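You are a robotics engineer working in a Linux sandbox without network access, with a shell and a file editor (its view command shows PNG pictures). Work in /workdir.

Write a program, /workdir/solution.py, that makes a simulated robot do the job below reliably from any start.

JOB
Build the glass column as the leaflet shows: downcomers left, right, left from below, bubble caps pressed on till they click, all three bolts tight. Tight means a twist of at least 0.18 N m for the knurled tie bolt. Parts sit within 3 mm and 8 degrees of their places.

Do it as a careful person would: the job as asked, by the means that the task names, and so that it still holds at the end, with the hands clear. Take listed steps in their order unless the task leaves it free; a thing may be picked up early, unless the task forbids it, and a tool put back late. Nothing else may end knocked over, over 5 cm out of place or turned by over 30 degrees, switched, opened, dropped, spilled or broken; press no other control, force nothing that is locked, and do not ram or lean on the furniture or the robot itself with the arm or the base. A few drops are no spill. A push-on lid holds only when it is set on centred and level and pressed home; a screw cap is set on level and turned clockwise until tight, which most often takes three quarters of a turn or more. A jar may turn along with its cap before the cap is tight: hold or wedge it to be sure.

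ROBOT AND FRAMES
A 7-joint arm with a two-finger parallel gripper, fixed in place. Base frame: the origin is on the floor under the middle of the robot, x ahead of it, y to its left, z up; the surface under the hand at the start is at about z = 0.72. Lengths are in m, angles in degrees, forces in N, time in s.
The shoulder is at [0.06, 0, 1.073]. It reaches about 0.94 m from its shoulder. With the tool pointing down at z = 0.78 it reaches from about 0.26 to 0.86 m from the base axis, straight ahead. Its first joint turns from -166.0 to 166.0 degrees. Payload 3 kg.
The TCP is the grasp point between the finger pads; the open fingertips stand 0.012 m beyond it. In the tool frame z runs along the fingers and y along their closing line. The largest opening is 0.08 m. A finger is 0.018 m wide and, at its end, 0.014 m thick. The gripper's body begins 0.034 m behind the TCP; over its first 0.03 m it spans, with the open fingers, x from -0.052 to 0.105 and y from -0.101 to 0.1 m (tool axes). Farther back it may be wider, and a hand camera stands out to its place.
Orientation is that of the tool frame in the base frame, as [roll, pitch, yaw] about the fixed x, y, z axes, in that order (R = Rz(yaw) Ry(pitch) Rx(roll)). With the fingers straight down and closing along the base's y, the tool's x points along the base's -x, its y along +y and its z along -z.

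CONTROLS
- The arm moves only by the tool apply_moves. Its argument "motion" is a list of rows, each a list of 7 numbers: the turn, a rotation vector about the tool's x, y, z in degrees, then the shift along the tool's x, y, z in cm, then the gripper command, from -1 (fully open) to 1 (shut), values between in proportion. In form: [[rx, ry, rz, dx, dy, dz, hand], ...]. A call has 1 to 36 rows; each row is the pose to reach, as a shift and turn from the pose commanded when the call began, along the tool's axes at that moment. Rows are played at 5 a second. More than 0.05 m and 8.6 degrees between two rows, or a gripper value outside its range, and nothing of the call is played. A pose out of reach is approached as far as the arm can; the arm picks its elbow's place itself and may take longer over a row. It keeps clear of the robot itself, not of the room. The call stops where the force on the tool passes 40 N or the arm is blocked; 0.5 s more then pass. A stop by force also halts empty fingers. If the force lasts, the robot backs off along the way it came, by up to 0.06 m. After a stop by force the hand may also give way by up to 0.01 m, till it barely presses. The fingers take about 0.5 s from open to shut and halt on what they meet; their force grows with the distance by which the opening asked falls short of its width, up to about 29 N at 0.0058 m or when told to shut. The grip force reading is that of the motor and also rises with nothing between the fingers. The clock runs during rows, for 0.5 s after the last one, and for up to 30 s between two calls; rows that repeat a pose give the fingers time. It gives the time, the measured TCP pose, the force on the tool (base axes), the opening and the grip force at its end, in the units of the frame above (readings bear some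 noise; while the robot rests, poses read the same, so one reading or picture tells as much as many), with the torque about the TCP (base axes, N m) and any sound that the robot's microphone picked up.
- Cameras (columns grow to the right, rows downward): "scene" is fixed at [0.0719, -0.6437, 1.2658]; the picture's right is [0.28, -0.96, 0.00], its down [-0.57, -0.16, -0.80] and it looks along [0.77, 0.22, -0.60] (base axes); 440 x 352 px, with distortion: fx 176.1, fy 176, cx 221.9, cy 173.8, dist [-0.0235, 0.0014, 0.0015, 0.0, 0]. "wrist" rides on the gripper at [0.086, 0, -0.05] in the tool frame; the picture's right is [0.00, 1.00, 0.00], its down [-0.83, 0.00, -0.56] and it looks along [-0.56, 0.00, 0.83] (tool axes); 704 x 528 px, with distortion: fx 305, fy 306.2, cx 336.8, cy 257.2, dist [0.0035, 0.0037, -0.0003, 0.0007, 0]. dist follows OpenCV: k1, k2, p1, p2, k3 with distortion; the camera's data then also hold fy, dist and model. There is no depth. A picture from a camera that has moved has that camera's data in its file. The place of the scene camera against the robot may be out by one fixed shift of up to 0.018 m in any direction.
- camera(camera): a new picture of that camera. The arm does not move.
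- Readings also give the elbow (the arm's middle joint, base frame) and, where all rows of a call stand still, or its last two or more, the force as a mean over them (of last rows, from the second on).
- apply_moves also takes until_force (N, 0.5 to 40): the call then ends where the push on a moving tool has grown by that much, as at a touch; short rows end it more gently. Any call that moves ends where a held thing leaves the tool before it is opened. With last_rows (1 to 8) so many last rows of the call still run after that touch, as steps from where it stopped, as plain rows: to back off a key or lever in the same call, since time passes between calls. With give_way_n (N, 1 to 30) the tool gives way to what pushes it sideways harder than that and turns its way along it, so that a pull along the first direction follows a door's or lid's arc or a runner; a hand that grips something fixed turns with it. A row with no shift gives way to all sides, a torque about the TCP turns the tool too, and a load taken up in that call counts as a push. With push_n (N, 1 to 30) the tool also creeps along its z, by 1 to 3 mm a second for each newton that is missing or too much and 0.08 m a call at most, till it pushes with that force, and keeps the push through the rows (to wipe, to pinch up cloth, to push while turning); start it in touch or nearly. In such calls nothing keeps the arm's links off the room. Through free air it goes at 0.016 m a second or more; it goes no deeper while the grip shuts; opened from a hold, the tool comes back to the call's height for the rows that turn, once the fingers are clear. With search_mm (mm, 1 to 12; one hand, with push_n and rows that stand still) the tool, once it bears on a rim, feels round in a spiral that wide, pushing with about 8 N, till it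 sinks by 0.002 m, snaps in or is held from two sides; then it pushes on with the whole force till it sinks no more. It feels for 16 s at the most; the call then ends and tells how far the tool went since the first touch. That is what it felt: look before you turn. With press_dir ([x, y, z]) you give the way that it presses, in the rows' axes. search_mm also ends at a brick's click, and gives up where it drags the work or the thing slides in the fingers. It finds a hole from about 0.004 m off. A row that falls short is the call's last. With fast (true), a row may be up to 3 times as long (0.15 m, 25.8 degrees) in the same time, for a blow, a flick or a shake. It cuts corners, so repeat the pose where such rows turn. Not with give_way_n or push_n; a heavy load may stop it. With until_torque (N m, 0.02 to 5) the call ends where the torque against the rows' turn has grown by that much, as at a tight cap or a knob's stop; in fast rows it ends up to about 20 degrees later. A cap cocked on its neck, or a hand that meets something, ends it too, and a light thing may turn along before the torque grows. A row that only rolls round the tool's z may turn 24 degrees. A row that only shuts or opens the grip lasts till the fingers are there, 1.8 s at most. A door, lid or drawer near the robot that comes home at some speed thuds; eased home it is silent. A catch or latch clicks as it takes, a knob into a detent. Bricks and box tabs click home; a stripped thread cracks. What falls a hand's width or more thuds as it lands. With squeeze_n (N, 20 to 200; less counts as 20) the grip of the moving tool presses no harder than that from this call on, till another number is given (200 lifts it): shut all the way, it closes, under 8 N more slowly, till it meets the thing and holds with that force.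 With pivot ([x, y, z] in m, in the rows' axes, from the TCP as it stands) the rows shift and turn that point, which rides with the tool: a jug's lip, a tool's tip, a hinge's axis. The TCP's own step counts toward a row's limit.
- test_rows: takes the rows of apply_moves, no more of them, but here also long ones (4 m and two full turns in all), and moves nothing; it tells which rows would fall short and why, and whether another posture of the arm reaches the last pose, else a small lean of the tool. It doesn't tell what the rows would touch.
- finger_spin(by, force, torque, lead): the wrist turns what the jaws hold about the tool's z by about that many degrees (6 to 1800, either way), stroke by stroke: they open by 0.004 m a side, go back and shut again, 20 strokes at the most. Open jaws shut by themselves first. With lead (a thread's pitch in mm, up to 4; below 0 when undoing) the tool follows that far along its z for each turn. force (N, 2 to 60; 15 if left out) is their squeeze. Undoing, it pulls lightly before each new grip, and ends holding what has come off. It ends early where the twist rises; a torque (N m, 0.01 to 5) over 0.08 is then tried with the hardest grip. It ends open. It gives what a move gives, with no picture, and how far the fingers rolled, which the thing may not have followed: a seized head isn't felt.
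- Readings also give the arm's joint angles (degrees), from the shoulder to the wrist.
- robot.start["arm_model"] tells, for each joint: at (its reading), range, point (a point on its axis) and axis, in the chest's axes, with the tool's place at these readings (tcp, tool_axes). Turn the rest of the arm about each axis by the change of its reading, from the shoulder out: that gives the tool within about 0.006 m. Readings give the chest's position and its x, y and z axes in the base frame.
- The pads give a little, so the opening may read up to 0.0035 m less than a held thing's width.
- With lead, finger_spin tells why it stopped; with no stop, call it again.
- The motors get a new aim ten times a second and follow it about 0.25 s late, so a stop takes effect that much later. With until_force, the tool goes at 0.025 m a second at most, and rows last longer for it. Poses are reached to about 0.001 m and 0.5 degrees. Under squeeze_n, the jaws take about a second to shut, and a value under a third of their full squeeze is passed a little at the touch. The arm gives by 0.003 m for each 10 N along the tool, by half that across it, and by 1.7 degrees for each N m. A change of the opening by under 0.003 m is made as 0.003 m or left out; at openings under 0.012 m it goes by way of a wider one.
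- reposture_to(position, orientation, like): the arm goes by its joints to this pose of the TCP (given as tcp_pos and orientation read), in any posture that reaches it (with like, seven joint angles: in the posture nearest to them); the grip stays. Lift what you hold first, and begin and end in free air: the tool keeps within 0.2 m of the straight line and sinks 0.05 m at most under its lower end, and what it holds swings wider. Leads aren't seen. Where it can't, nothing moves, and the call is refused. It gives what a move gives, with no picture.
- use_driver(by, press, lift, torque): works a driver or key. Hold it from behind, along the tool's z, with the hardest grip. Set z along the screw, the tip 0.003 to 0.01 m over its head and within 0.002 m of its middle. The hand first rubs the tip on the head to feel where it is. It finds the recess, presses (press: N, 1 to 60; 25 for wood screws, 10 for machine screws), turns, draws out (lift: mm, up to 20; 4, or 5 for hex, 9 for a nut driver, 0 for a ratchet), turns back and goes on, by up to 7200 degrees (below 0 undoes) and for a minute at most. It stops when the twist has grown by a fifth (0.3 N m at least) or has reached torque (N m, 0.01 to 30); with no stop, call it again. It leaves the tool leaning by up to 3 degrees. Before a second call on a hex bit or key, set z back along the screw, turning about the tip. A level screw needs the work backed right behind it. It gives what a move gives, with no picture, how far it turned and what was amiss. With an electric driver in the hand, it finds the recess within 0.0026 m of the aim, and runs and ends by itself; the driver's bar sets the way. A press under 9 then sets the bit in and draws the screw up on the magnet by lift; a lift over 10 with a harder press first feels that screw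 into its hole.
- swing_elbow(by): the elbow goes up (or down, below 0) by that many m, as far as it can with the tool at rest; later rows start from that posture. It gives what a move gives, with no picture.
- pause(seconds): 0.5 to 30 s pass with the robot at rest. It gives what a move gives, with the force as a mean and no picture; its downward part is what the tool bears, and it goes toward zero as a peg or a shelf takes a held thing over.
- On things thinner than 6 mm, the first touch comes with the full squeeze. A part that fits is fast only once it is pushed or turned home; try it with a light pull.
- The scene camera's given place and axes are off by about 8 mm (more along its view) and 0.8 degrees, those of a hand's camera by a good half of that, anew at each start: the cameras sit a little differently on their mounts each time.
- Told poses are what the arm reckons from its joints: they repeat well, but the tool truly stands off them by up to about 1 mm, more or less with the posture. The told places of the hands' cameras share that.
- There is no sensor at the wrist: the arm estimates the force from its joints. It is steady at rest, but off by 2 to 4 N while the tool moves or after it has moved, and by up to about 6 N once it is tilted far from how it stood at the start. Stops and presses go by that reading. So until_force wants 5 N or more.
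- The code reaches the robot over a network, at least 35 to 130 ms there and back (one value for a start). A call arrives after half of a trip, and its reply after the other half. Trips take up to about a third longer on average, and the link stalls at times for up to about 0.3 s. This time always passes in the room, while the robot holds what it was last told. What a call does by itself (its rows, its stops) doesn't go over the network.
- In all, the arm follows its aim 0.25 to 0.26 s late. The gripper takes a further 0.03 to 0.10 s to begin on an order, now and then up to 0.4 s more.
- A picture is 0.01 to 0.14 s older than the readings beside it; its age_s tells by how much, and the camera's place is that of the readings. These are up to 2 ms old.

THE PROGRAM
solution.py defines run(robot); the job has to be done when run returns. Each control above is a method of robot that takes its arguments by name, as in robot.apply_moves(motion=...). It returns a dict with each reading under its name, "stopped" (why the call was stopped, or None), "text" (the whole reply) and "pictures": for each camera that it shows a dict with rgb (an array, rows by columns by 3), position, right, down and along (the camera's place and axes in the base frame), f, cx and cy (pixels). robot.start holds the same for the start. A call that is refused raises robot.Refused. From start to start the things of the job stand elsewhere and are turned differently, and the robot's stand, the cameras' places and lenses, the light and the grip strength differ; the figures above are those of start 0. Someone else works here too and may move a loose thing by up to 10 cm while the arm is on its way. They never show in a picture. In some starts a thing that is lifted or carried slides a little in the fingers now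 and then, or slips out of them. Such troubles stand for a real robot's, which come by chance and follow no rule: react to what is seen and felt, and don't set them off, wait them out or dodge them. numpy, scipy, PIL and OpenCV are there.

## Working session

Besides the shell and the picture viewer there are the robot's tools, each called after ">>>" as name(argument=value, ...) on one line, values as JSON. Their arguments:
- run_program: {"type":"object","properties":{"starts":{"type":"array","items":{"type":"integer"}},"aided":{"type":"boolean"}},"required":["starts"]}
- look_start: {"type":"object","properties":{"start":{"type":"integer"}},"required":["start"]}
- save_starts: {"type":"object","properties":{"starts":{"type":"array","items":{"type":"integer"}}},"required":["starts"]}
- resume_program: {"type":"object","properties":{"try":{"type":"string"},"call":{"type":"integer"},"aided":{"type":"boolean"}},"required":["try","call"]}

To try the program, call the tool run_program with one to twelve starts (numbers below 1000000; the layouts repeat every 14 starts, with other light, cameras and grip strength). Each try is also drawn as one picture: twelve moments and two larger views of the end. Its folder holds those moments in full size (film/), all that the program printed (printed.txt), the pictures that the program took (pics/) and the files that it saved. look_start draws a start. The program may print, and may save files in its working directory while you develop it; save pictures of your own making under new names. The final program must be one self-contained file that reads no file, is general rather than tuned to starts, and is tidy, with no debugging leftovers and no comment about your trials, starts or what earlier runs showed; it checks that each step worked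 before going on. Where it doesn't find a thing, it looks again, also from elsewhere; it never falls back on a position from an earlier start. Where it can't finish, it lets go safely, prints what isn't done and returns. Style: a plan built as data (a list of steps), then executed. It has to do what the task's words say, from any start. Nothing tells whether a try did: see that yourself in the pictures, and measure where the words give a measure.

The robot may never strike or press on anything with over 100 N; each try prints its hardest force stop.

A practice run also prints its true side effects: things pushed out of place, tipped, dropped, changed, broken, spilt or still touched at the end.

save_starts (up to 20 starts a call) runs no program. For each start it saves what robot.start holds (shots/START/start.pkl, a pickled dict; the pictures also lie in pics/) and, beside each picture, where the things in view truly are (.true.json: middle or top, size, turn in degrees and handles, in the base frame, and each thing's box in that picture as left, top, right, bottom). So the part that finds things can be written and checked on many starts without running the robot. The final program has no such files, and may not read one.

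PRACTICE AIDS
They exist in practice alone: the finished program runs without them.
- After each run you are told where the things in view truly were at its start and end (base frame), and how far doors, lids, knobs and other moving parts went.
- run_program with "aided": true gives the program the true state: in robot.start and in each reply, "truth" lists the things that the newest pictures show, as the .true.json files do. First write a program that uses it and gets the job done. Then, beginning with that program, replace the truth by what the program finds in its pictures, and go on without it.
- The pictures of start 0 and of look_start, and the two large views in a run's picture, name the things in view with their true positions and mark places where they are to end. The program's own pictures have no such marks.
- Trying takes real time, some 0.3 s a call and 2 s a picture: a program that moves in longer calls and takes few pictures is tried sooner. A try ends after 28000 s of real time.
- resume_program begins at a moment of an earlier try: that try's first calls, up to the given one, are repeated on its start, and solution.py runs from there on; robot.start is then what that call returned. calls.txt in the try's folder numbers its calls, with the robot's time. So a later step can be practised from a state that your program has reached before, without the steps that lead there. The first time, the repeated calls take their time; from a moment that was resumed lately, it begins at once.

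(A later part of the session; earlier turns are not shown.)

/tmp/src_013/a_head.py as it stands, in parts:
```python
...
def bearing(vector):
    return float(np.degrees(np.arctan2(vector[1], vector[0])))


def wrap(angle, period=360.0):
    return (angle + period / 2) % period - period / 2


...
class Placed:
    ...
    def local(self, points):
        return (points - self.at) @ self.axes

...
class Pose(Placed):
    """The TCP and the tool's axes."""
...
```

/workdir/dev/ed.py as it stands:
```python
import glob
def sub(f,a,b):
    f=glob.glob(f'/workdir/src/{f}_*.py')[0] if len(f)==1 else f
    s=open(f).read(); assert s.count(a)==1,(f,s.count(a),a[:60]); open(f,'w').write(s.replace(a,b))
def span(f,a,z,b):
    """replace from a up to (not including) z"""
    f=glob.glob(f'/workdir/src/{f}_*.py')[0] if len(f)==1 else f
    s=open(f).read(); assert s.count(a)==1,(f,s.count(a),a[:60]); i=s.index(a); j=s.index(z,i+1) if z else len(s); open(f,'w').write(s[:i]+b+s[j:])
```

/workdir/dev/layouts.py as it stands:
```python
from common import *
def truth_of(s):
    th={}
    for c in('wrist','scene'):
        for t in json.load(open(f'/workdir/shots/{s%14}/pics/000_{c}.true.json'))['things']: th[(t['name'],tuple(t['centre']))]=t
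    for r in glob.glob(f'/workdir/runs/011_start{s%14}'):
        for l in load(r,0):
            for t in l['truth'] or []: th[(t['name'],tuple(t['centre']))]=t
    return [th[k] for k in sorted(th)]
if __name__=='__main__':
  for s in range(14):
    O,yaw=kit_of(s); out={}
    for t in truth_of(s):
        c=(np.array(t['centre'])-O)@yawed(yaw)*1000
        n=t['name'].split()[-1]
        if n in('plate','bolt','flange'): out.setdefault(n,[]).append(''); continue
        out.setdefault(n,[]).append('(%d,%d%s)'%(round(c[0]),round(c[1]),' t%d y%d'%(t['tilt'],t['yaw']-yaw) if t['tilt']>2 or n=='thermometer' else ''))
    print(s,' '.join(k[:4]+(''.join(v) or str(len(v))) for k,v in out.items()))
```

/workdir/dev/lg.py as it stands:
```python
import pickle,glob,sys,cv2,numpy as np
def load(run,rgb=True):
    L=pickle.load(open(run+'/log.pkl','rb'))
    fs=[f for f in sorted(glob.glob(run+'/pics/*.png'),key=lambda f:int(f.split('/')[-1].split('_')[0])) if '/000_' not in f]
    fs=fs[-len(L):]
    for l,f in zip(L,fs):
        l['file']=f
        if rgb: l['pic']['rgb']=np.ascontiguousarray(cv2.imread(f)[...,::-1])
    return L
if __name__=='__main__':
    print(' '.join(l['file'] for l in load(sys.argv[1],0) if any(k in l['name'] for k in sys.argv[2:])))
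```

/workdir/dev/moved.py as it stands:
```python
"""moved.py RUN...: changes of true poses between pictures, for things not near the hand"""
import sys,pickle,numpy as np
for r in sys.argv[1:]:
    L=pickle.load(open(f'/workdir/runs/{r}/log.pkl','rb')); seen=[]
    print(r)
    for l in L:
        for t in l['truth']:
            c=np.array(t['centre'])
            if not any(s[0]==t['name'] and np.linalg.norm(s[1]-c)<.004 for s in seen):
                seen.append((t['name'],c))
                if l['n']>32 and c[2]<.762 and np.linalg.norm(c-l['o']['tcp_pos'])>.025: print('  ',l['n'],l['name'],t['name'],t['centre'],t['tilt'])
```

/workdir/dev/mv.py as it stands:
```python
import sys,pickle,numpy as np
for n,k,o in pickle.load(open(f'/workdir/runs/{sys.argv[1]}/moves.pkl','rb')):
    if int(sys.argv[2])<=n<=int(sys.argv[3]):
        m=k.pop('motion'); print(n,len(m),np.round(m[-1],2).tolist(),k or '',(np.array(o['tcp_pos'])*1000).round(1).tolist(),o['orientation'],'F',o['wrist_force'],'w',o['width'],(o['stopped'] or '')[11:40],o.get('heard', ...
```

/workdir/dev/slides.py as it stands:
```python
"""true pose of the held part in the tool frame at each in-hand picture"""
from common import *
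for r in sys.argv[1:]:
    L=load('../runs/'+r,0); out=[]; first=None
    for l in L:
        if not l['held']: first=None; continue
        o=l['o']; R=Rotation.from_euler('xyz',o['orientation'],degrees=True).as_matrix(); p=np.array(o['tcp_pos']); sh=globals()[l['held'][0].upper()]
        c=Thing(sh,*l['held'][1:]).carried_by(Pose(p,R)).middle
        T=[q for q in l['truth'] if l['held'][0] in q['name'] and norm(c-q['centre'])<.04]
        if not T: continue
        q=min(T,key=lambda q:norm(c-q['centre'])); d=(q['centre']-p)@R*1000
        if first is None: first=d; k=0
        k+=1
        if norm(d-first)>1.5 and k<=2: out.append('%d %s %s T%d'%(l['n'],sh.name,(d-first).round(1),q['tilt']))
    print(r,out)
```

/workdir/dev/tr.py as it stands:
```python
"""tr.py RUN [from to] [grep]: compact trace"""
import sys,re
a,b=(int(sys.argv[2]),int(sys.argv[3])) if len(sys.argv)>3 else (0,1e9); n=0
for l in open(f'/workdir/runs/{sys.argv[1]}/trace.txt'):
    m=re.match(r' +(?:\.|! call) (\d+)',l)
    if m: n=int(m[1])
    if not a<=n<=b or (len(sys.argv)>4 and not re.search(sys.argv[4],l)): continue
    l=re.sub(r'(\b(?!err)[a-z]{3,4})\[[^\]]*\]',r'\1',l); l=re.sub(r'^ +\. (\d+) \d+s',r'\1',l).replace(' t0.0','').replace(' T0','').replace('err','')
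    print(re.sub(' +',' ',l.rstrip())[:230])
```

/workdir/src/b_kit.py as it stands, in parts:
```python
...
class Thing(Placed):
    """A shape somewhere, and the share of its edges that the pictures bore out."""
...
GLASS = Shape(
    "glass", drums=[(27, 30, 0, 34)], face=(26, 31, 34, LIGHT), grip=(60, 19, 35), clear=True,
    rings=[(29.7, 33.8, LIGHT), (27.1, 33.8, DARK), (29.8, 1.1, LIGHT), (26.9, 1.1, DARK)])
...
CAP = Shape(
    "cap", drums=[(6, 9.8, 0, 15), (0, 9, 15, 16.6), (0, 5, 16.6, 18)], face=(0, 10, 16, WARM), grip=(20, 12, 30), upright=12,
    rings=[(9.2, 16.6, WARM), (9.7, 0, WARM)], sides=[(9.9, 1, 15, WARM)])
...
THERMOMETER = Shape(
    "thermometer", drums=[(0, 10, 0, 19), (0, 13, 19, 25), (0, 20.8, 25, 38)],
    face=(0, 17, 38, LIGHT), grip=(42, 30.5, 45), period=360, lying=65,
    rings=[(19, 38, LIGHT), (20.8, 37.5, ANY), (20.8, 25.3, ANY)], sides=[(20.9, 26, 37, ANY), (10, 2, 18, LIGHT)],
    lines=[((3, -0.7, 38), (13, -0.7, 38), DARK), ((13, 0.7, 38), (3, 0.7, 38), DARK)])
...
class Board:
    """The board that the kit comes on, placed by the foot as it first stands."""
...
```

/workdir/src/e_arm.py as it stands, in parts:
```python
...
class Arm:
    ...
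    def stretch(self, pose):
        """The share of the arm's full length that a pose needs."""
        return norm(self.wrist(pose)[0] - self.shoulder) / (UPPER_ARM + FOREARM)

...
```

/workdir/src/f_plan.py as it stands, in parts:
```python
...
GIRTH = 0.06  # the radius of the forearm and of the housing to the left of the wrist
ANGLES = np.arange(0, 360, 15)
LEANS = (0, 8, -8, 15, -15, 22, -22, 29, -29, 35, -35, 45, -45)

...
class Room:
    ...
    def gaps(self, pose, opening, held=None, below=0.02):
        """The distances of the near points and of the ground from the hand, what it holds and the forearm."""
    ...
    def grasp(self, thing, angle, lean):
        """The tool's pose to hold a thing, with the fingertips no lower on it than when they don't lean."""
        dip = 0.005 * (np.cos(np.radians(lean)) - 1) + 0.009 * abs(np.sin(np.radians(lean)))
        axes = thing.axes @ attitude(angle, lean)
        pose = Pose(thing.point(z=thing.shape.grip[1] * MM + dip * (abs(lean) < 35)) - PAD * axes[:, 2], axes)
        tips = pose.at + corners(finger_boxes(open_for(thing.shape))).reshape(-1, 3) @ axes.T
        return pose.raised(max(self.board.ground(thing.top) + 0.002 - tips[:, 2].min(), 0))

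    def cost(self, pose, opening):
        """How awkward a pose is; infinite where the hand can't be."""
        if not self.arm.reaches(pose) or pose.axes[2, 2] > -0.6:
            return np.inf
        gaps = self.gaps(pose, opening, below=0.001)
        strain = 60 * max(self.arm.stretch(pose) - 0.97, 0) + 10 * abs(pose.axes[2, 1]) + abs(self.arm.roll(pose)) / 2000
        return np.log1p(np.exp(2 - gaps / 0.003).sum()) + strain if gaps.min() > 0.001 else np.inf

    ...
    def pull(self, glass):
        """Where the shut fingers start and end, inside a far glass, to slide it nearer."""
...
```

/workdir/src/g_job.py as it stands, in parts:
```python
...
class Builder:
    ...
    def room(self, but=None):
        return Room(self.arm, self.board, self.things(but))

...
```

```bash
cd /workdir/dev; for r in 12 1 9; do python tr.py 014_start$r 0 999 'touched|pressed|!|placed cap' | cut -c1-120; done; python slides.py 014_start{12,1,9}; python moved.py 014_start{12,1,9}; grep -h survey ../runs/014_start9/trace.txt | tr ';' '\n' | grep glas; python tr.py 014_start9 280 320 | cut -c1-150;  grep -h survey ../runs/014_start1/trace.txt | head -1 | tr ';' '\n' | grep cap
```

```text
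104 touched [ 0.71 -0.02 1.78] [0.3 0.1 2.4] snap
109 placed cap s37 [-0.1,-1.0,3.1]; [ 0.89 -0.82 4.55] 0.02
182 touched [0.39 0.03 1.42] [-0.2 1.4 5. ] snap
187 placed cap s39 [-0.3,-1.0,0.5]; [ 1.49 -0.03 1.58] -0.00
263 touched [0.14 0.15 1.3 ] [-0.5 -0.4 5.3] snap
268 placed cap s36 [0.4,-1.4,3.3]; [-0.04 -1.49 4.24] -0.01
 ! call 396 None {'heard': 'thud'} [0.7192, -0.0904, 0.9126] [-0.2, 0.9, 1.0] 0.036
105 touched [0.31 0.62 1.08] [-2.3 0.1 5.8] snap
110 placed cap s36 [-0.1,-0.7,5.0]; [ 0.65 -1.02 6. ] 0.03
184 touched [0.33 0.81 1.37] [-2.3 -2.4 5.8]
185 pressed [0.23 0.81 1.17] [-0.8 -2.2 9.5]
186 pressed [0.33 0.81 1.17] [-1.4 -2.4 11.5]
187 pressed [0.13 0.71 0.97] [-1. -2.1 15.1]
188 pressed [ 0.03 0.81 -0.13] [-1.9 -2.5 15.6] snap
193 placed cap s34 [0.3,-0.5,0.6]; [-0.21 -1.19 0.77] 0.00
121 touched [ 0.01 -0.02 2.18] [-1.9 0.5 6.9] snap
126 placed cap s37 [-0.2,-0.2,3.0]; [-0.81 -0.97 4.33] -0.01
201 touched [ 0.63 -0.72 1.85] [0.1 0.3 5.2] snap
206 placed cap s46 [-0.5,-0.1,0.4]; [ 0.31 -0.06 1.45] -0.00
281 touched [ 0.25 -0.19 1.68] [0.6 1. 5.4]
282 pressed [ 0.25 -0.29 1.58] [1. 0.2 8.9]
283 pressed [ 0.25 -0.39 1.48] [ 0.9 0.5 10.6]
284 pressed [ 0.35 -0.19 1.38] [ 0.5 -0.6 13.9]
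285 pressed [-0.05 -0.29 0.48] [-0.8 -1.1 14.5] snap
290 placed cap s36 [-0.6,-0.7,3.8]; [-1.19 -0.08 3.9 ] -0.03
014_start12 ['140 plate [ 1.5  0.  -0.2] T0', '336 bolt [ 1.8 -0.   0.3] T3']
014_start1 []
014_start9 ['236 plate [ 0.4 -1.   4.9] T0']
014_start12
   399 399 knurled tie bolt [0.587, -0.068, 0.751] 94
014_start1
014_start9
   34 34 column kit board [0.481, -0.467, 0.748] 0
   48 48 dial thermometer [0.332, -0.347, 0.739] 0
 glas[667.1,-273.2,732.2] s94 t0.2 err[-0.1,-0.6,0.3] T0
 glas[750.9,-161.8,731.7] s93 t0.1 err[-0.2,-0.2,-0.2] T0
 glas[737.5,-344.0,732.3] s89 t0.1 err[-0.6,-0.5,0.4] T0
 glas[865.5,-265.2,729.2] s87 t18.1 err[-0.7,-0.7,-0.6] T18
281 touched [ 0.25 -0.19 1.68] [0.6 1. 5.4]
282 pressed [ 0.25 -0.29 1.58] [1. 0.2 8.9]
283 pressed [ 0.25 -0.39 1.48] [ 0.9 0.5 10.6]
284 pressed [ 0.35 -0.19 1.38] [ 0.5 -0.6 13.9]
285 pressed [-0.05 -0.29 0.48] [-0.8 -1.1 14.5] snap
290 placed cap s36 [-0.6,-0.7,3.8]; [-1.19 -0.08 3.9 ] -0.03
fit glass 4
294 examined glas s89 t18.1 [0.4,0.1,0.4] T18;
302 examined glas s9 t20.0 [-39.6,13.9,-8.1] T90;
 the glass is no longer where it was
fit glass 4
320 survey 4 flan s90 t0.2 [-6.4,21.9,0.7] y75/-135; bolt s87 t2.7 [3.0,-0.4,3.5] y0/-135; bolt s73 t3.6 [-5.0,-2.5,1.1] y-0/-135; ther s64 t4.6 [-1.3
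 no glass is to be seen
fit glass 4
 cap[749.0,-11.0,731.4] s68 t1.3 err[-0.3,-0.1,-1.0] T0
 cap[737.6,-177.3,732.5] s66 t1.4 err[-0.4,-0.4,0.0] T0
 cap[640.2,-94.0,731.9] s60 t1.2 err[-0.1,-0.4,-0.5] T0
```

```bash
cd /workdir/dev; python mv.py 014_start12 99 105 | cut -c1-190; python tr.py 014_start12 130 148| cut -c1-150;  python tr.py 014_start9 226 245| cut -c1-150; python mv.py 014_start9 295 301 | cut -c1-190; cat >> common.py <<'E'
def builder_at(run,title):
    class R: pass
    r=R(); r.start=pickle.load(open('/workdir/shots/0/start.pkl','rb')); b=Builder(r)
    c=[c for c in pickle.load(open(f'/workdir/runs/{run}/cps.pkl','rb')).values() if c['next']==title][0]
    U=lambda p:Thing(globals()[p[0].upper()],*p[1:])
    b.arm.mount=c['mount']; b.arm.lens=c['lens']; b.board=Board(U(c['board'])); b.built={k:U(t) for k,t in c['built'].items()}; b.loose=[U(t) for t in c['loose']]; vars(b).update(c['extra']); return b
def hl(x,yaw=0): return 'none' if x is None else 'h%.0f l%.0f'%(wrap(bearing(x.axes[:,1])-90-yaw),np.degrees(np.arcsin(-x.axes[2,0])))
E
python - <<'E'
from common import *
b=builder_at('014_start9','fit glass 4'); g=[t for t in b.loose if t.shape is GLASS][0]; print(bearing(g.axes[:,2])+45,b.board.frame.local(g.at), bearing(g.at-b.arm.shoulder)+45)
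r=b.room(g)
for l in(-22,-29,-35,-45,22,29,35,45):
    print(l,[(hl(p,-45),round(b.arm.stretch(p),3),round(r.cost(p,.07),1)) for a in ANGLES if b.arm.stretch(p:=r.grasp(g,a,l))<.995])
print([hl(p,-45) for p in r.pull(g)],b.board.frame.local(r.pull(g)[0].at),b.board.frame.local(r.pull(g)[1].at))
for k in (1,2):
  b=builder_at('014_start1',f'fit cap {k}'); c=min([t for t in b.loose if t.shape is CAP],key=lambda t:-t.at[1]); r=b.room(c)
  for l in LEANS[:11]:
    x=[(hl(p),round(r.gaps(p,.03,below=.001).min()*1000,1),round(r.cost(p,.03),1)) for a in ANGLES if r.gaps(p:=r.grasp(c,a,l),.03,below=.001).min()>-.003]
    if x: print(k,l,x)
E
```

```text
99 2 [-0.03, 0.09, 0.07, 0.01, -0.0, 0.99, 1.0]  [639.9, 110.2, 827.4] [-179.9, 0.2, -90.2] F [0.9, 0.1, -0.2] w 0.0196  
100 12 [0.0, 0.0, 0.0, 0.0, 0.0, 2.0, 1.0] {'until_force': 8} [640.1, 109.7, 808.3] [-179.9, 0.2, -90.2] F [0.4, 0.5, 1.6] w 0.0196 row 12: the force on the tool 
101 2 [0.0, 0.0, 0.0, 0.0, 0.0, 0.0, 0.25]  [640.1, 109.6, 808.3] [-179.9, 0.2, -90.2] F [0.4, 0.4, 1.2] w 0.0304  
102 4 [0.0, 0.0, 0.0, 0.0, 0.0, -3.5, 0.25]  [639.6, 109.5, 843.2] [-179.9, 0.2, -90.2] F [0.2, 0.1, 0.1] w 0.0304  
103 4 [-0.03, 0.06, -0.36, 0.01, -0.01, 1.25, 1.0]  [640.6, 110.0, 830.7] [-179.9, 0.2, -89.7] F [-0.7, 0.0, 0.6] w 0.0  
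104 8 [0.0, 0.0, 0.0, 0.0, 0.0, 1.3, 1.0] {'until_force': 8} [640.6, 109.8, 820.5] [-179.9, 0.2, -89.7] F [0.3, 0.1, 2.4] w 0.0 row 8: the force on the tool  snap
105 2 [0.0, 0.0, 0.0, 0.0, 0.0, -0.02, 1.0]  [640.6, 109.8, 820.5] [-179.9, 0.2, -89.7] F [0.4, 0.0, 2.2] w 0.0  
132 examined plat s76 [0.1,-0.4,0.0] y89/90;
132 way 0.28 h89 l-0 h-90 l-0
137 in hand plat s86 t0.2 [0.2,-0.7,0.7] y89/90; plat s86 t0.2 [0.2,-0.7,0.4] y89/90;
140 in hand plat s69 t0.2 [0.0,-0.8,0.5] y-90/-90; plat s69 t0.2 [0.1,-0.8,0.2] y-90/-90;
140 under plat s75 [-1.0,-0.2,-0.4] y90/90; plat s30 [-0.4,-0.7,-0.4] y90/90;
141 lined up [-0.23 -0.43 4.6 ]
142 lowered [ 0.22 -0.33 -0.6 ] [0.7 0.7 2.9]
147 placed plat s76 [0.2,-0.9,-0.1] y-90/-90; [ 0.23 -0.94 -0.57] 0.58
fit downcomer 2
229 examined plat s80 [-0.2,-0.4,-0.1] y45/45;
229 way 0.08 h-0 l-0 h-0 l-0
234 in hand plat s86 t0.1 [-0.2,-0.3,0.5] y45/45; plat s85 t0.1 [-0.1,-0.3,0.4] y45/45;
236 in hand plat s18 t0.1 [0.1,0.8,5.1] y45/45; plat s81 t0.1 [0.2,0.7,0.1] y45/45;
236 under plat s74 [0.1,0.0,-0.1] y-136/-136; plat s21 [-0.7,0.5,-0.1] y-136/-136;
237 lined up [-0.28 0.22 4.81]
238 lowered [-0.02 -0.13 -0.69] [-0.3 -0.1 3.6]
243 placed plat s76 [-0.4,0.4,-0.1] y44/45; [ 0.02 -0.15 -0.46] -0.77
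fit downcomer 3
295 4 [0.01, -0.0, -0.06, -0.18, -0.09, 0.47, 1.0]  [865.5, -256.7, 793.6] [-180.0, -33.1, -18.2] F [0.1, -0.8, -0.5] w 0.0  
296 8 [0.0, 0.0, 0.0, -1.63, 0.0, 2.52, 1.0] {'until_force': 8} [866.2, -257.6, 767.8] [179.8, -33.3, -18.0] F [-1.0, 0.5, 6.0] w 0.0  
297 11 [0.0, 0.0, 0.0, -7.97, 0.0, -5.17, 1.0] {'until_force': 8} [775.3, -226.5, 763.3] [-180.0, -33.1, -18.1] F [0.7, -1.2, 0.3] w 0.0  
298 5 [0.0, 0.0, 0.0, 2.77, 0.0, -2.97, 1.0]  [782.0, -228.6, 803.5] [-180.0, -33.1, -18.1] F [0.6, -1.1, 0.0] w 0.0  
299 22 [-44.56, -10.89, 137.97, -2.33, -4.63, -2.44, -0.75]  [766.2, -174.9, 811.2] [-178.9, -3.0, -162.5] F [-0.4, 0.2, -1.2] w 0.0699  
301 3 [-0.05, 0.02, 0.02, -0.07, -5.95, 2.1, -0.75]  [782.7, -231.9, 790.6] [-179.0, -3.0, -162.5] F [0.6, 0.4, -1.2] w 0.0699  
66.05601804227902 [ 0.16  0.42 -0.  ] 26.782007800915444
-22 []
-29 []
-35 [('h-161 l-22', np.float64(0.993), inf), ('h-146 l-19', np.float64(0.99), inf)]
-45 [('h-176 l-35', np.float64(0.98), np.float64(4.7)), ('h-161 l-32', np.float64(0.967), np.float64(3.2)), ('h-146 l-29', np.float64(0.964), np.float64(2.2)), ('h-132 l-28', np.float64(0.97), inf), ('h-117 l-27', np.float64(0.988), inf)]
22 []
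29 []
35 [('h19 l22', np.float64(0.993), inf), ('h34 l19', np.float64(0.99), inf)]
45 [('h4 l35', np.float64(0.98), inf), ('h19 l32', np.float64(0.967), inf), ('h34 l29', np.float64(0.964), inf), ('h48 l28', np.float64(0.97), np.float64(2.0)), ('h63 l27', np.float64(0.988), np.float64(4.1))]
['h-153 l-33', 'h-153 l-33'] [0.15 0.42 0.03] [0.07 0.38 0.03]
1 0 [('h-0 l1', np.float64(0.0), inf), ('h15 l1', np.float64(0.0), inf), ('h30 l1', np.float64(0.0), inf), ('h45 l1', np.float64(0.0), inf), ('h60 l0', np.float64(0.0), inf), ('h75 l0', np.float64(0.0), inf), ('h90 l-0', np.float64(0.0), inf), ('h105 l-1', np.float64(0.0), inf), ('h120 l-1', np.float64(0.0), inf), ('h135 l-1', np.float64(0.0), inf), ('h150 l-1', np.float64(0.0), inf), ('h165 l-1', np.float64(0.0), inf), ('h180 l-1', np.float64(0.0), inf), ('h-165 l-1', np.float64(0.0), inf), ('h-150 l-1', np.float64(0.0), inf), ('h-135 l-1', np.float64(0.0), inf), ('h-120 l-0', np.float64(0.0), inf), ('h-105 l-0', np.float64(0.0), inf), ('h-90 l0', np.float64(0.0), inf), ('h-75 l1', np.float64(0.0), inf), ('h-60 l1', np.float64(0.0), inf), ('h-45 l1', np.float64(0.0), inf), ('h-30 l1', np.float64(0.0), inf), ('h-15 l1', np.float64(0.0), inf)]
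1 8 [('h-0 l9', np.float64(0.0), inf), ('h15 l9', np.float64(0.0), inf), ('h30 l9', np.float64(0.0), inf), ('h45 l9', np.float64(0.0), inf), ('h60 l8', np.float64(0.0), inf), ('h75 l8', np.float64(0.0), inf), ('h90 l8', np.float64(-0.2), inf), ('h105 l7', np.float64(-1.5), inf), ('h120 l7', np.float64(-1.2), inf), ('h135 l7', np.float64(0.0), inf), ('h150 l7', np.float64(0.0), inf), ('h165 l7', np.float64(0.0), inf), ('h180 l7', np.float64(0.0), inf), ('h-165 l7', np.float64(0.0), inf), ('h-150 l7', np.float64(0.0), inf), ('h-135 l7', np.float64(0.0), inf), ('h-120 l8', np.float64(0.0), inf), ('h-105 l8', np.float64(0.0), inf), ('h-90 l8', np.float64(0.0), inf), ('h-75 l9', np.float64(0.0), inf), ('h-60 l9', np.float64(0.0), inf), ('h-45 l9', np.float64(0.0), inf), ('h-30 l9', np.float64(0.0), inf), ('h-15 l9', np.float64(0.0), inf)]
1 -8 [('h-0 l-7', np.float64(0.0), inf), ('h15 l-7', np.float64(0.0), inf), ('h30 l-7', np.float64(0.0), inf), ('h45 l-7', np.float64(0.0), inf), ('h60 l-8', np.float64(0.0), inf), ('h75 l-8', np.float64(0.0), inf), ('h90 l-8', np.float64(0.0), inf), ('h105 l-9', np.float64(0.0), inf), ('h120 l-9', np.float64(0.0), inf), ('h135 l-9', np.float64(0.0), inf), ('h150 l-9', np.float64(0.0), inf), ('h165 l-9', np.float64(0.0), inf), ('h180 l-9', np.float64(0.0), inf), ('h-165 l-9', np.float64(0.0), inf), ('h-150 l-9', np.float64(0.0), inf), ('h-135 l-9', np.float64(0.0), inf), ('h-120 l-8', np.float64(0.0), inf), ('h-105 l-8', np.float64(0.0), inf), ('h-90 l-8', np.float64(-0.2), inf), ('h-75 l-7', np.float64(-1.5), inf), ('h-60 l-7', np.float64(-1.2), inf), ('h-45 l-7', np.float64(0.0), inf), ('h-30 l-7', np.float64(0.0), inf), ('h-15 l-7', np.float64(0.0), inf)]
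1 15 [('h-0 l16', np.float64(0.0), inf), ('h15 l16', np.float64(0.0), inf), ('h30 l16', np.float64(0.0), inf), ('h45 l16', np.float64(0.0), inf), ('h60 l15', np.float64(0.0), inf), ('h150 l14', np.float64(-1.7), inf), ('h165 l14', np.float64(0.0), inf), ('h180 l14', np.float64(0.0), inf), ('h-165 l14', np.float64(0.0), inf), ('h-150 l14', np.float64(0.0), inf), ('h-135 l14', np.float64(0.0), inf), ('h-120 l15', np.float64(0.0), inf), ('h-105 l15', np.float64(0.0), inf), ('h-90 l15', np.float64(0.0), inf), ('h-75 l16', np.float64(0.0), inf), ('h-60 l16', np.float64(0.0), inf), ('h-45 l16', np.float64(0.0), inf), ('h-30 l16', np.float64(0.0), inf), ('h-15 l16', np.float64(0.0), inf)]
1 -15 [('h-0 l-14', np.float64(0.0), inf), ('h15 l-14', np.float64(0.0), inf), ('h30 l-14', np.float64(0.0), inf), ('h45 l-14', np.float64(0.0), inf), ('h60 l-15', np.float64(0.0), inf), ('h75 l-15', np.float64(0.0), inf), ('h90 l-15', np.float64(0.0), inf), ('h105 l-16', np.float64(0.0), inf), ('h120 l-16', np.float64(0.0), inf), ('h135 l-16', np.float64(0.0), inf), ('h150 l-16', np.float64(0.0), inf), ('h165 l-16', np.float64(0.0), inf), ('h180 l-16', np.float64(0.0), inf), ('h-165 l-16', np.float64(0.0), inf), ('h-150 l-16', np.float64(0.0), inf), ('h-135 l-16', np.float64(0.0), inf), ('h-120 l-15', np.float64(0.0), inf), ('h-30 l-14', np.float64(-1.7), inf), ('h-15 l-14', np.float64(0.0), inf)]
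1 22 [('h-0 l23', np.float64(0.0), inf), ('h15 l23', np.float64(0.0), inf), ('h30 l23', np.float64(0.0), inf), ('h45 l23', np.float64(0.0), inf), ('h60 l22', np.float64(0.0), inf), ('h150 l21', np.float64(-1.4), inf), ('h165 l21', np.float64(0.0), inf), ('h180 l21', np.float64(0.0), inf), ('h-165 l21', np.float64(0.0), inf), ('h-150 l21', np.float64(0.0), inf), ('h-135 l21', np.float64(0.0), inf), ('h-120 l22', np.float64(0.0), inf), ('h-105 l22', np.float64(0.0), inf), ('h-90 l22', np.float64(0.0), inf), ('h-75 l23', np.float64(0.0), inf), ('h-60 l23', np.float64(0.0), inf), ('h-45 l23', np.float64(0.0), inf), ('h-30 l23', np.float64(0.0), inf), ('h-15 l23', np.float64(0.2), inf)]
1 -22 [('h-0 l-21', np.float64(0.0), inf), ('h15 l-21', np.float64(0.0), inf), ('h30 l-21', np.float64(0.0), inf), ('h45 l-21', np.float64(0.0), inf), ('h60 l-22', np.float64(0.0), inf), ('h75 l-22', np.float64(0.3), inf), ('h90 l-22', np.float64(0.0), inf), ('h105 l-23', np.float64(0.0), inf), ('h120 l-23', np.float64(0.0), inf), ('h135 l-23', np.float64(0.0), inf), ('h150 l-23', np.float64(0.0), inf), ('h165 l-23', np.float64(0.7), inf), ('h180 l-23', np.float64(0.0), inf), ('h-165 l-23', np.float64(0.0), inf), ('h-150 l-23', np.float64(0.0), inf), ('h-135 l-23', np.float64(0.0), inf), ('h-120 l-22', np.float64(0.0), inf), ('h-30 l-21', np.float64(-1.4), inf), ('h-15 l-21', np.float64(0.0), inf)]
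1 29 [('h-0 l30', np.float64(0.0), inf), ('h15 l30', np.float64(0.0), inf), ('h30 l30', np.float64(0.0), inf), ('h45 l30', np.float64(0.0), inf), ('h60 l29', np.float64(0.0), inf), ('h75 l29', np.float64(-2.6), inf), ('h150 l28', np.float64(0.0), inf), ('h165 l28', np.float64(0.0), inf), ('h180 l28', np.float64(0.0), inf), ('h-165 l28', np.float64(0.0), inf), ('h-150 l28', np.float64(0.0), inf), ('h-135 l28', np.float64(0.0), inf), ('h-120 l29', np.float64(0.0), inf), ('h-105 l29', np.float64(0.0), inf), ('h-90 l29', np.float64(0.0), inf), ('h-75 l30', np.float64(0.0), inf), ('h-60 l30', np.float64(0.0), inf), ('h-45 l30', np.float64(0.0), inf), ('h-30 l30', np.float64(0.0), inf), ('h-15 l30', np.float64(0.0), inf)]
1 -29 [('h-0 l-28', np.float64(0.0), inf), ('h15 l-28', np.float64(0.0), inf), ('h30 l-28', np.float64(0.0), inf), ('h45 l-28', np.float64(0.0), inf), ('h60 l-29', np.float64(0.0), inf), ('h75 l-29', np.float64(0.0), inf), ('h90 l-29', np.float64(0.0), inf), ('h105 l-30', np.float64(0.0), inf), ('h120 l-30', np.float64(0.0), inf), ('h135 l-30', np.float64(0.0), inf), ('h150 l-30', np.float64(0.0), inf), ('h165 l-30', np.float64(0.7), inf), ('h180 l-30', np.float64(0.0), inf), ('h-165 l-30', np.float64(0.0), inf), ('h-150 l-30', np.float64(0.0), inf), ('h-135 l-30', np.float64(0.0), inf), ('h-120 l-29', np.float64(0.0), inf), ('h-105 l-29', np.float64(-2.6), inf), ('h-30 l-28', np.float64(0.0), inf), ('h-15 l-28', np.float64(0.0), inf)]
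1 35 [('h165 l34', np.float64(-1.4), inf), ('h180 l34', np.float64(0.0), inf), ('h-165 l34', np.float64(0.0), inf), ('h-150 l34', np.float64(0.0), inf), ('h-135 l34', np.float64(0.0), inf)]
1 -35 [('h-0 l-34', np.float64(0.0), inf), ('h15 l-34', np.float64(0.0), inf), ('h30 l-34', np.float64(0.0), inf), ('h45 l-34', np.float64(0.0), inf), ('h60 l-35', np.float64(0.0), inf), ('h75 l-35', np.float64(0.0), inf), ('h90 l-35', np.float64(0.0), inf), ('h105 l-36', np.float64(0.0), inf), ('h120 l-36', np.float64(0.0), inf), ('h135 l-36', np.float64(0.0), inf), ('h150 l-36', np.float64(0.0), inf), ('h165 l-36', np.float64(0.7), inf), ('h180 l-36', np.float64(2.0), inf), ('h-165 l-36', np.float64(0.0), inf), ('h-150 l-36', np.float64(0.0), inf), ('h-135 l-36', np.float64(0.0), inf), ('h-120 l-35', np.float64(0.0), inf), ('h-15 l-34', np.float64(-1.4), inf)]
2 0 [('h-0 l1', np.float64(0.0), inf), ('h15 l1', np.float64(0.0), inf), ('h30 l1', np.float64(0.0), inf), ('h45 l1', np.float64(0.0), inf), ('h60 l0', np.float64(0.0), inf), ('h75 l0', np.float64(0.0), inf), ('h90 l-0', np.float64(0.0), inf), ('h105 l-1', np.float64(0.0), inf), ('h120 l-1', np.float64(0.0), inf), ('h135 l-1', np.float64(0.0), inf), ('h150 l-1', np.float64(0.0), inf), ('h165 l-1', np.float64(0.0), inf), ('h180 l-1', np.float64(0.0), inf), ('h-165 l-1', np.float64(0.0), inf), ('h-150 l-1', np.float64(0.0), inf), ('h-135 l-1', np.float64(0.0), inf), ('h-120 l-0', np.float64(0.0), inf), ('h-105 l-0', np.float64(0.0), inf), ('h-90 l0', np.float64(0.0), inf), ('h-75 l1', np.float64(0.0), inf), ('h-60 l1', np.float64(0.0), inf), ('h-45 l1', np.float64(0.0), inf), ('h-30 l1', np.float64(0.0), inf), ('h-15 l1', np.float64(0.0), inf)]
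2 8 [('h-0 l9', np.float64(0.0), inf), ('h15 l9', np.float64(0.0), inf), ('h30 l9', np.float64(0.0), inf), ('h45 l9', np.float64(0.0), inf), ('h60 l8', np.float64(0.0), inf), ('h75 l8', np.float64(0.0), inf), ('h90 l8', np.float64(-0.2), inf), ('h105 l7', np.float64(-1.5), inf), ('h120 l7', np.float64(-1.2), inf), ('h135 l7', np.float64(0.0), inf), ('h150 l7', np.float64(0.0), inf), ('h165 l7', np.float64(0.0), inf), ('h180 l7', np.float64(0.0), inf), ('h-165 l7', np.float64(0.0), inf), ('h-150 l7', np.float64(0.0), inf), ('h-135 l7', np.float64(0.0), inf), ('h-120 l8', np.float64(0.0), inf), ('h-105 l8', np.float64(0.0), inf), ('h-90 l8', np.float64(0.0), inf), ('h-75 l9', np.float64(0.0), inf), ('h-60 l9', np.float64(0.0), inf), ('h-45 l9', np.float64(0.0), inf), ('h-30 l9', np.float64(0.0), inf), ('h-15 l9', np.float64(0.0), inf)]
2 -8 [('h-0 l-7', np.float64(0.0), inf), ('h15 l-7', np.float64(0.0), inf), ('h30 l-7', np.float64(0.0), inf), ('h45 l-7', np.float64(0.0), inf), ('h60 l-8', np.float64(0.0), inf), ('h75 l-8', np.float64(0.0), inf), ('h90 l-8', np.float64(0.0), inf), ('h105 l-9', np.float64(0.0), inf), ('h120 l-9', np.float64(0.0), inf), ('h135 l-9', np.float64(0.0), inf), ('h150 l-9', np.float64(0.0), inf), ('h165 l-9', np.float64(0.0), inf), ('h180 l-9', np.float64(0.0), inf), ('h-165 l-9', np.float64(0.0), inf), ('h-150 l-9', np.float64(0.0), inf), ('h-135 l-9', np.float64(0.0), inf), ('h-120 l-8', np.float64(0.0), inf), ('h-105 l-8', np.float64(0.0), inf), ('h-90 l-8', np.float64(-0.2), inf), ('h-75 l-7', np.float64(-1.5), inf), ('h-60 l-7', np.float64(-1.2), inf), ('h-45 l-7', np.float64(0.0), inf), ('h-30 l-7', np.float64(0.0), inf), ('h-15 l-7', np.float64(0.0), inf)]
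2 15 [('h-0 l16', np.float64(0.0), inf), ('h15 l16', np.float64(0.0), inf), ('h30 l16', np.float64(0.0), inf), ('h45 l16', np.float64(0.0), inf), ('h60 l15', np.float64(0.0), inf), ('h150 l14', np.float64(-1.7), inf), ('h165 l14', np.float64(0.0), inf), ('h180 l14', np.float64(0.0), inf), ('h-165 l14', np.float64(0.0), inf), ('h-150 l14', np.float64(0.0), inf), ('h-135 l14', np.float64(0.0), inf), ('h-120 l15', np.float64(0.0), inf), ('h-105 l15', np.float64(0.0), inf), ('h-90 l15', np.float64(0.0), inf), ('h-75 l16', np.float64(0.0), inf), ('h-60 l16', np.float64(0.0), inf), ('h-45 l16', np.float64(0.0), inf), ('h-30 l16', np.float64(0.0), inf), ('h-15 l16', np.float64(0.0), inf)]
2 -15 [('h-0 l-14', np.float64(0.0), inf), ('h15 l-14', np.float64(0.0), inf), ('h30 l-14', np.float64(0.0), inf), ('h45 l-14', np.float64(0.0), inf), ('h60 l-15', np.float64(0.0), inf), ('h75 l-15', np.float64(0.0), inf), ('h90 l-15', np.float64(0.0), inf), ('h105 l-16', np.float64(0.0), inf), ('h120 l-16', np.float64(0.0), inf), ('h135 l-16', np.float64(0.0), inf), ('h150 l-16', np.float64(0.0), inf), ('h165 l-16', np.float64(0.0), inf), ('h180 l-16', np.float64(0.0), inf), ('h-165 l-16', np.float64(0.0), inf), ('h-150 l-16', np.float64(0.0), inf), ('h-135 l-16', np.float64(0.0), inf), ('h-120 l-15', np.float64(0.0), inf), ('h-30 l-14', np.float64(-1.7), inf), ('h-15 l-14', np.float64(0.0), inf)]
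2 22 [('h-0 l23', np.float64(0.0), inf), ('h15 l23', np.float64(0.0), inf), ('h30 l23', np.float64(0.0), inf), ('h45 l23', np.float64(0.0), inf), ('h60 l22', np.float64(0.0), inf), ('h150 l21', np.float64(-1.4), inf), ('h165 l21', np.float64(0.0), inf), ('h180 l21', np.float64(0.0), inf), ('h-165 l21', np.float64(0.0), inf), ('h-150 l21', np.float64(0.0), inf), ('h-135 l21', np.float64(0.0), inf), ('h-120 l22', np.float64(0.0), inf), ('h-105 l22', np.float64(0.0), inf), ('h-90 l22', np.float64(0.0), inf), ('h-75 l23', np.float64(0.0), inf), ('h-60 l23', np.float64(0.0), inf), ('h-45 l23', np.float64(0.0), inf), ('h-30 l23', np.float64(0.0), inf), ('h-15 l23', np.float64(0.2), inf)]
2 -22 [('h-0 l-21', np.float64(0.0), inf), ('h15 l-21', np.float64(0.0), inf), ('h30 l-21', np.float64(0.0), inf), ('h45 l-21', np.float64(0.0), inf), ('h60 l-22', np.float64(0.0), inf), ('h75 l-22', np.float64(0.3), inf), ('h90 l-22', np.float64(0.0), inf), ('h105 l-23', np.float64(0.0), inf), ('h120 l-23', np.float64(0.0), inf), ('h135 l-23', np.float64(0.0), inf), ('h150 l-23', np.float64(0.0), inf), ('h165 l-23', np.float64(0.7), inf), ('h180 l-23', np.float64(0.0), inf), ('h-165 l-23', np.float64(0.0), inf), ('h-150 l-23', np.float64(0.0), inf), ('h-135 l-23', np.float64(0.0), inf), ('h-120 l-22', np.float64(0.0), inf), ('h-30 l-21', np.float64(-1.4), inf), ('h-15 l-21', np.float64(0.0), inf)]
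2 29 [('h-0 l30', np.float64(0.0), inf), ('h15 l30', np.float64(0.0), inf), ('h30 l30', np.float64(0.0), inf), ('h45 l30', np.float64(0.0), inf), ('h60 l29', np.float64(0.0), inf), ('h75 l29', np.float64(-2.6), inf), ('h150 l28', np.float64(0.0), inf), ('h165 l28', np.float64(0.0), inf), ('h180 l28', np.float64(0.0), inf), ('h-165 l28', np.float64(0.0), inf), ('h-150 l28', np.float64(0.0), inf), ('h-135 l28', np.float64(0.0), inf), ('h-120 l29', np.float64(0.0), inf), ('h-105 l29', np.float64(0.0), inf), ('h-90 l29', np.float64(0.0), inf), ('h-75 l30', np.float64(-1.3), inf), ('h-45 l30', np.float64(-2.4), inf), ('h-30 l30', np.float64(0.0), inf), ('h-15 l30', np.float64(0.0), inf)]
2 -29 [('h-0 l-28', np.float64(0.0), inf), ('h15 l-28', np.float64(0.0), inf), ('h30 l-28', np.float64(0.0), inf), ('h45 l-28', np.float64(0.0), inf), ('h60 l-29', np.float64(0.0), inf), ('h75 l-29', np.float64(0.0), inf), ('h90 l-29', np.float64(0.0), inf), ('h105 l-30', np.float64(-1.3), inf), ('h135 l-30', np.float64(-2.4), inf), ('h150 l-30', np.float64(0.0), inf), ('h165 l-30', np.float64(0.7), inf), ('h180 l-30', np.float64(0.0), inf), ('h-165 l-30', np.float64(0.0), inf), ('h-150 l-30', np.float64(0.0), inf), ('h-135 l-30', np.float64(0.0), inf), ('h-120 l-29', np.float64(0.0), inf), ('h-105 l-29', np.float64(-2.6), inf), ('h-30 l-28', np.float64(0.0), inf), ('h-15 l-28', np.float64(0.0), inf)]
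2 35 [('h165 l34', np.float64(-1.4), inf), ('h180 l34', np.float64(0.0), inf), ('h-165 l34', np.float64(0.0), inf), ('h-150 l34', np.float64(0.0), inf), ('h-135 l34', np.float64(0.0), inf)]
2 -35 [('h-0 l-34', np.float64(0.0), inf), ('h15 l-34', np.float64(0.0), inf), ('h30 l-34', np.float64(0.0), inf), ('h45 l-34', np.float64(0.0), inf), ('h60 l-35', np.float64(0.0), inf), ('h75 l-35', np.float64(0.0), inf), ('h150 l-36', np.float64(0.0), inf), ('h165 l-36', np.float64(0.7), inf), ('h180 l-36', np.float64(0.0), inf), ('h-165 l-36', np.float64(0.0), inf), ('h-150 l-36', np.float64(0.0), inf), ('h-135 l-36', np.float64(0.0), inf), ('h-120 l-35', np.float64(0.0), inf), ('h-15 l-34', np.float64(-1.4), inf)]
```

```bash
cd /workdir/dev; python - <<'E'
from ed import *
sub('f','ANGLES = np.arange(0, 360, 15)','ANGLES = np.arange(0, 360, 5)')
sub('f','LEANS = (0, 8, -8, 15, -15, 22, -22, 29, -29, 35, -35, 45, -45)','LEANS = sorted(range(-45, 46, 5), key=abs)')
sub('b','grip=(60, 19, 35)','grip=(60, 19, 45)'); sub('b','grip=(20, 12, 30)','grip=(20, 12, 45)')
E
python - <<'E'
from common import *
import time
P=lambda o:Pose(np.array(o['tcp_pos']),Rotation.from_euler('xyz',o['orientation'],degrees=True).as_matrix())
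b=builder_at('014_start1','fit cap 1')
for r in('014_start0','013_start0','013_start1'):
  M=pickle.load(open(f'../runs/{r}/moves.pkl','rb')); print(r,sorted([(round(float(b.arm.stretch(P(o))),4),o['joint angles'][3],any('reach' in x for x in o)) for n,k,o in M])[-4:])
c=min([t for t in b.loose if t.shape is CAP],key=lambda t:-t.at[1]); c.axes=np.eye(3)
for rm in (0,1):
  if rm: b.loose=[t for t in b.loose if t.shape is not THERMOMETER]
  r=b.room(c); t0=time.time()
  x=sorted((round(float(r.cost(p:=r.grasp(c,a,l),.03)),1),hl(p),round(float(r.gaps(p,.03,below=.001).min())*1000,1)) for a in ANGLES for l in LEANS); print(x[:9],time.time()-t0)
E
python t_plan.py 0 3 10 11
```

```text
014_start0 [(0.9988, 24.7, True), (0.9989, 25.5, False), (0.999, 25.8, True), (0.9992, 25.4, True)]
013_start0 [(0.9859, 43.0, False), (0.9861, 43.8, False), (0.9871, 42.7, False), (0.9877, 41.6, False)]
013_start1 [(0.9792, 50.1, False), (0.981, 48.2, False), (0.9838, 43.9, False), (0.9839, 43.9, False)]
[(4.3, 'h-5 l30', 1.0), (4.3, 'h175 l-35', 2.0), (4.4, 'h-180 l-35', 2.0), (4.4, 'h175 l-30', 1.0), (4.5, 'h170 l-30', 3.5), (4.6, 'h170 l-35', 2.0), (4.8, 'h-175 l-35', 1.2), (inf, 'h-10 l-0', 0.0), (inf, 'h-10 l-10', 0.0)] 3.6481029987335205
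[(4.2, 'h60 l-40', 2.0), (4.3, 'h-5 l30', 1.0), (4.3, 'h-65 l25', 1.8), (4.3, 'h175 l-35', 2.0), (4.3, 'h55 l-35', 2.0), (4.3, 'h60 l-35', 2.0), (4.4, 'h-180 l-35', 2.0), (4.4, 'h175 l-30', 1.0), (4.5, 'h170 l-30', 3.5)] 3.582444667816162
0 foot [-2.  1. -6.] 1 s0.92 | PARK 10.8 10.8 h-9 l18>h125 l-45 at [-161. -160.  -13.] | gl 2.4 h30 l15>h15 | ca 8.1 h5 l10>h90 | gl 7.6 h-149 l-45>h100 27s
3 foot [1. 3. 6.] 0 s0.95 | gl 6.9 h-138 l-40>h100 24s
10 foot [-3.  2.  0.] 0 s0.98 | ca 8.6 h-68 l20>h-90 | gl 7.6 h-152 l-45>h100 25s
11 foot [-2. -1. -5.] 0 s0.85 | PARK 11.5 11.5 h-11 l16>h110 l-45 at [-161. -180.  -13.] | gl 2.3 h38 l15>h70 | gl 7.5 h-147 l-45>h105 25s
```

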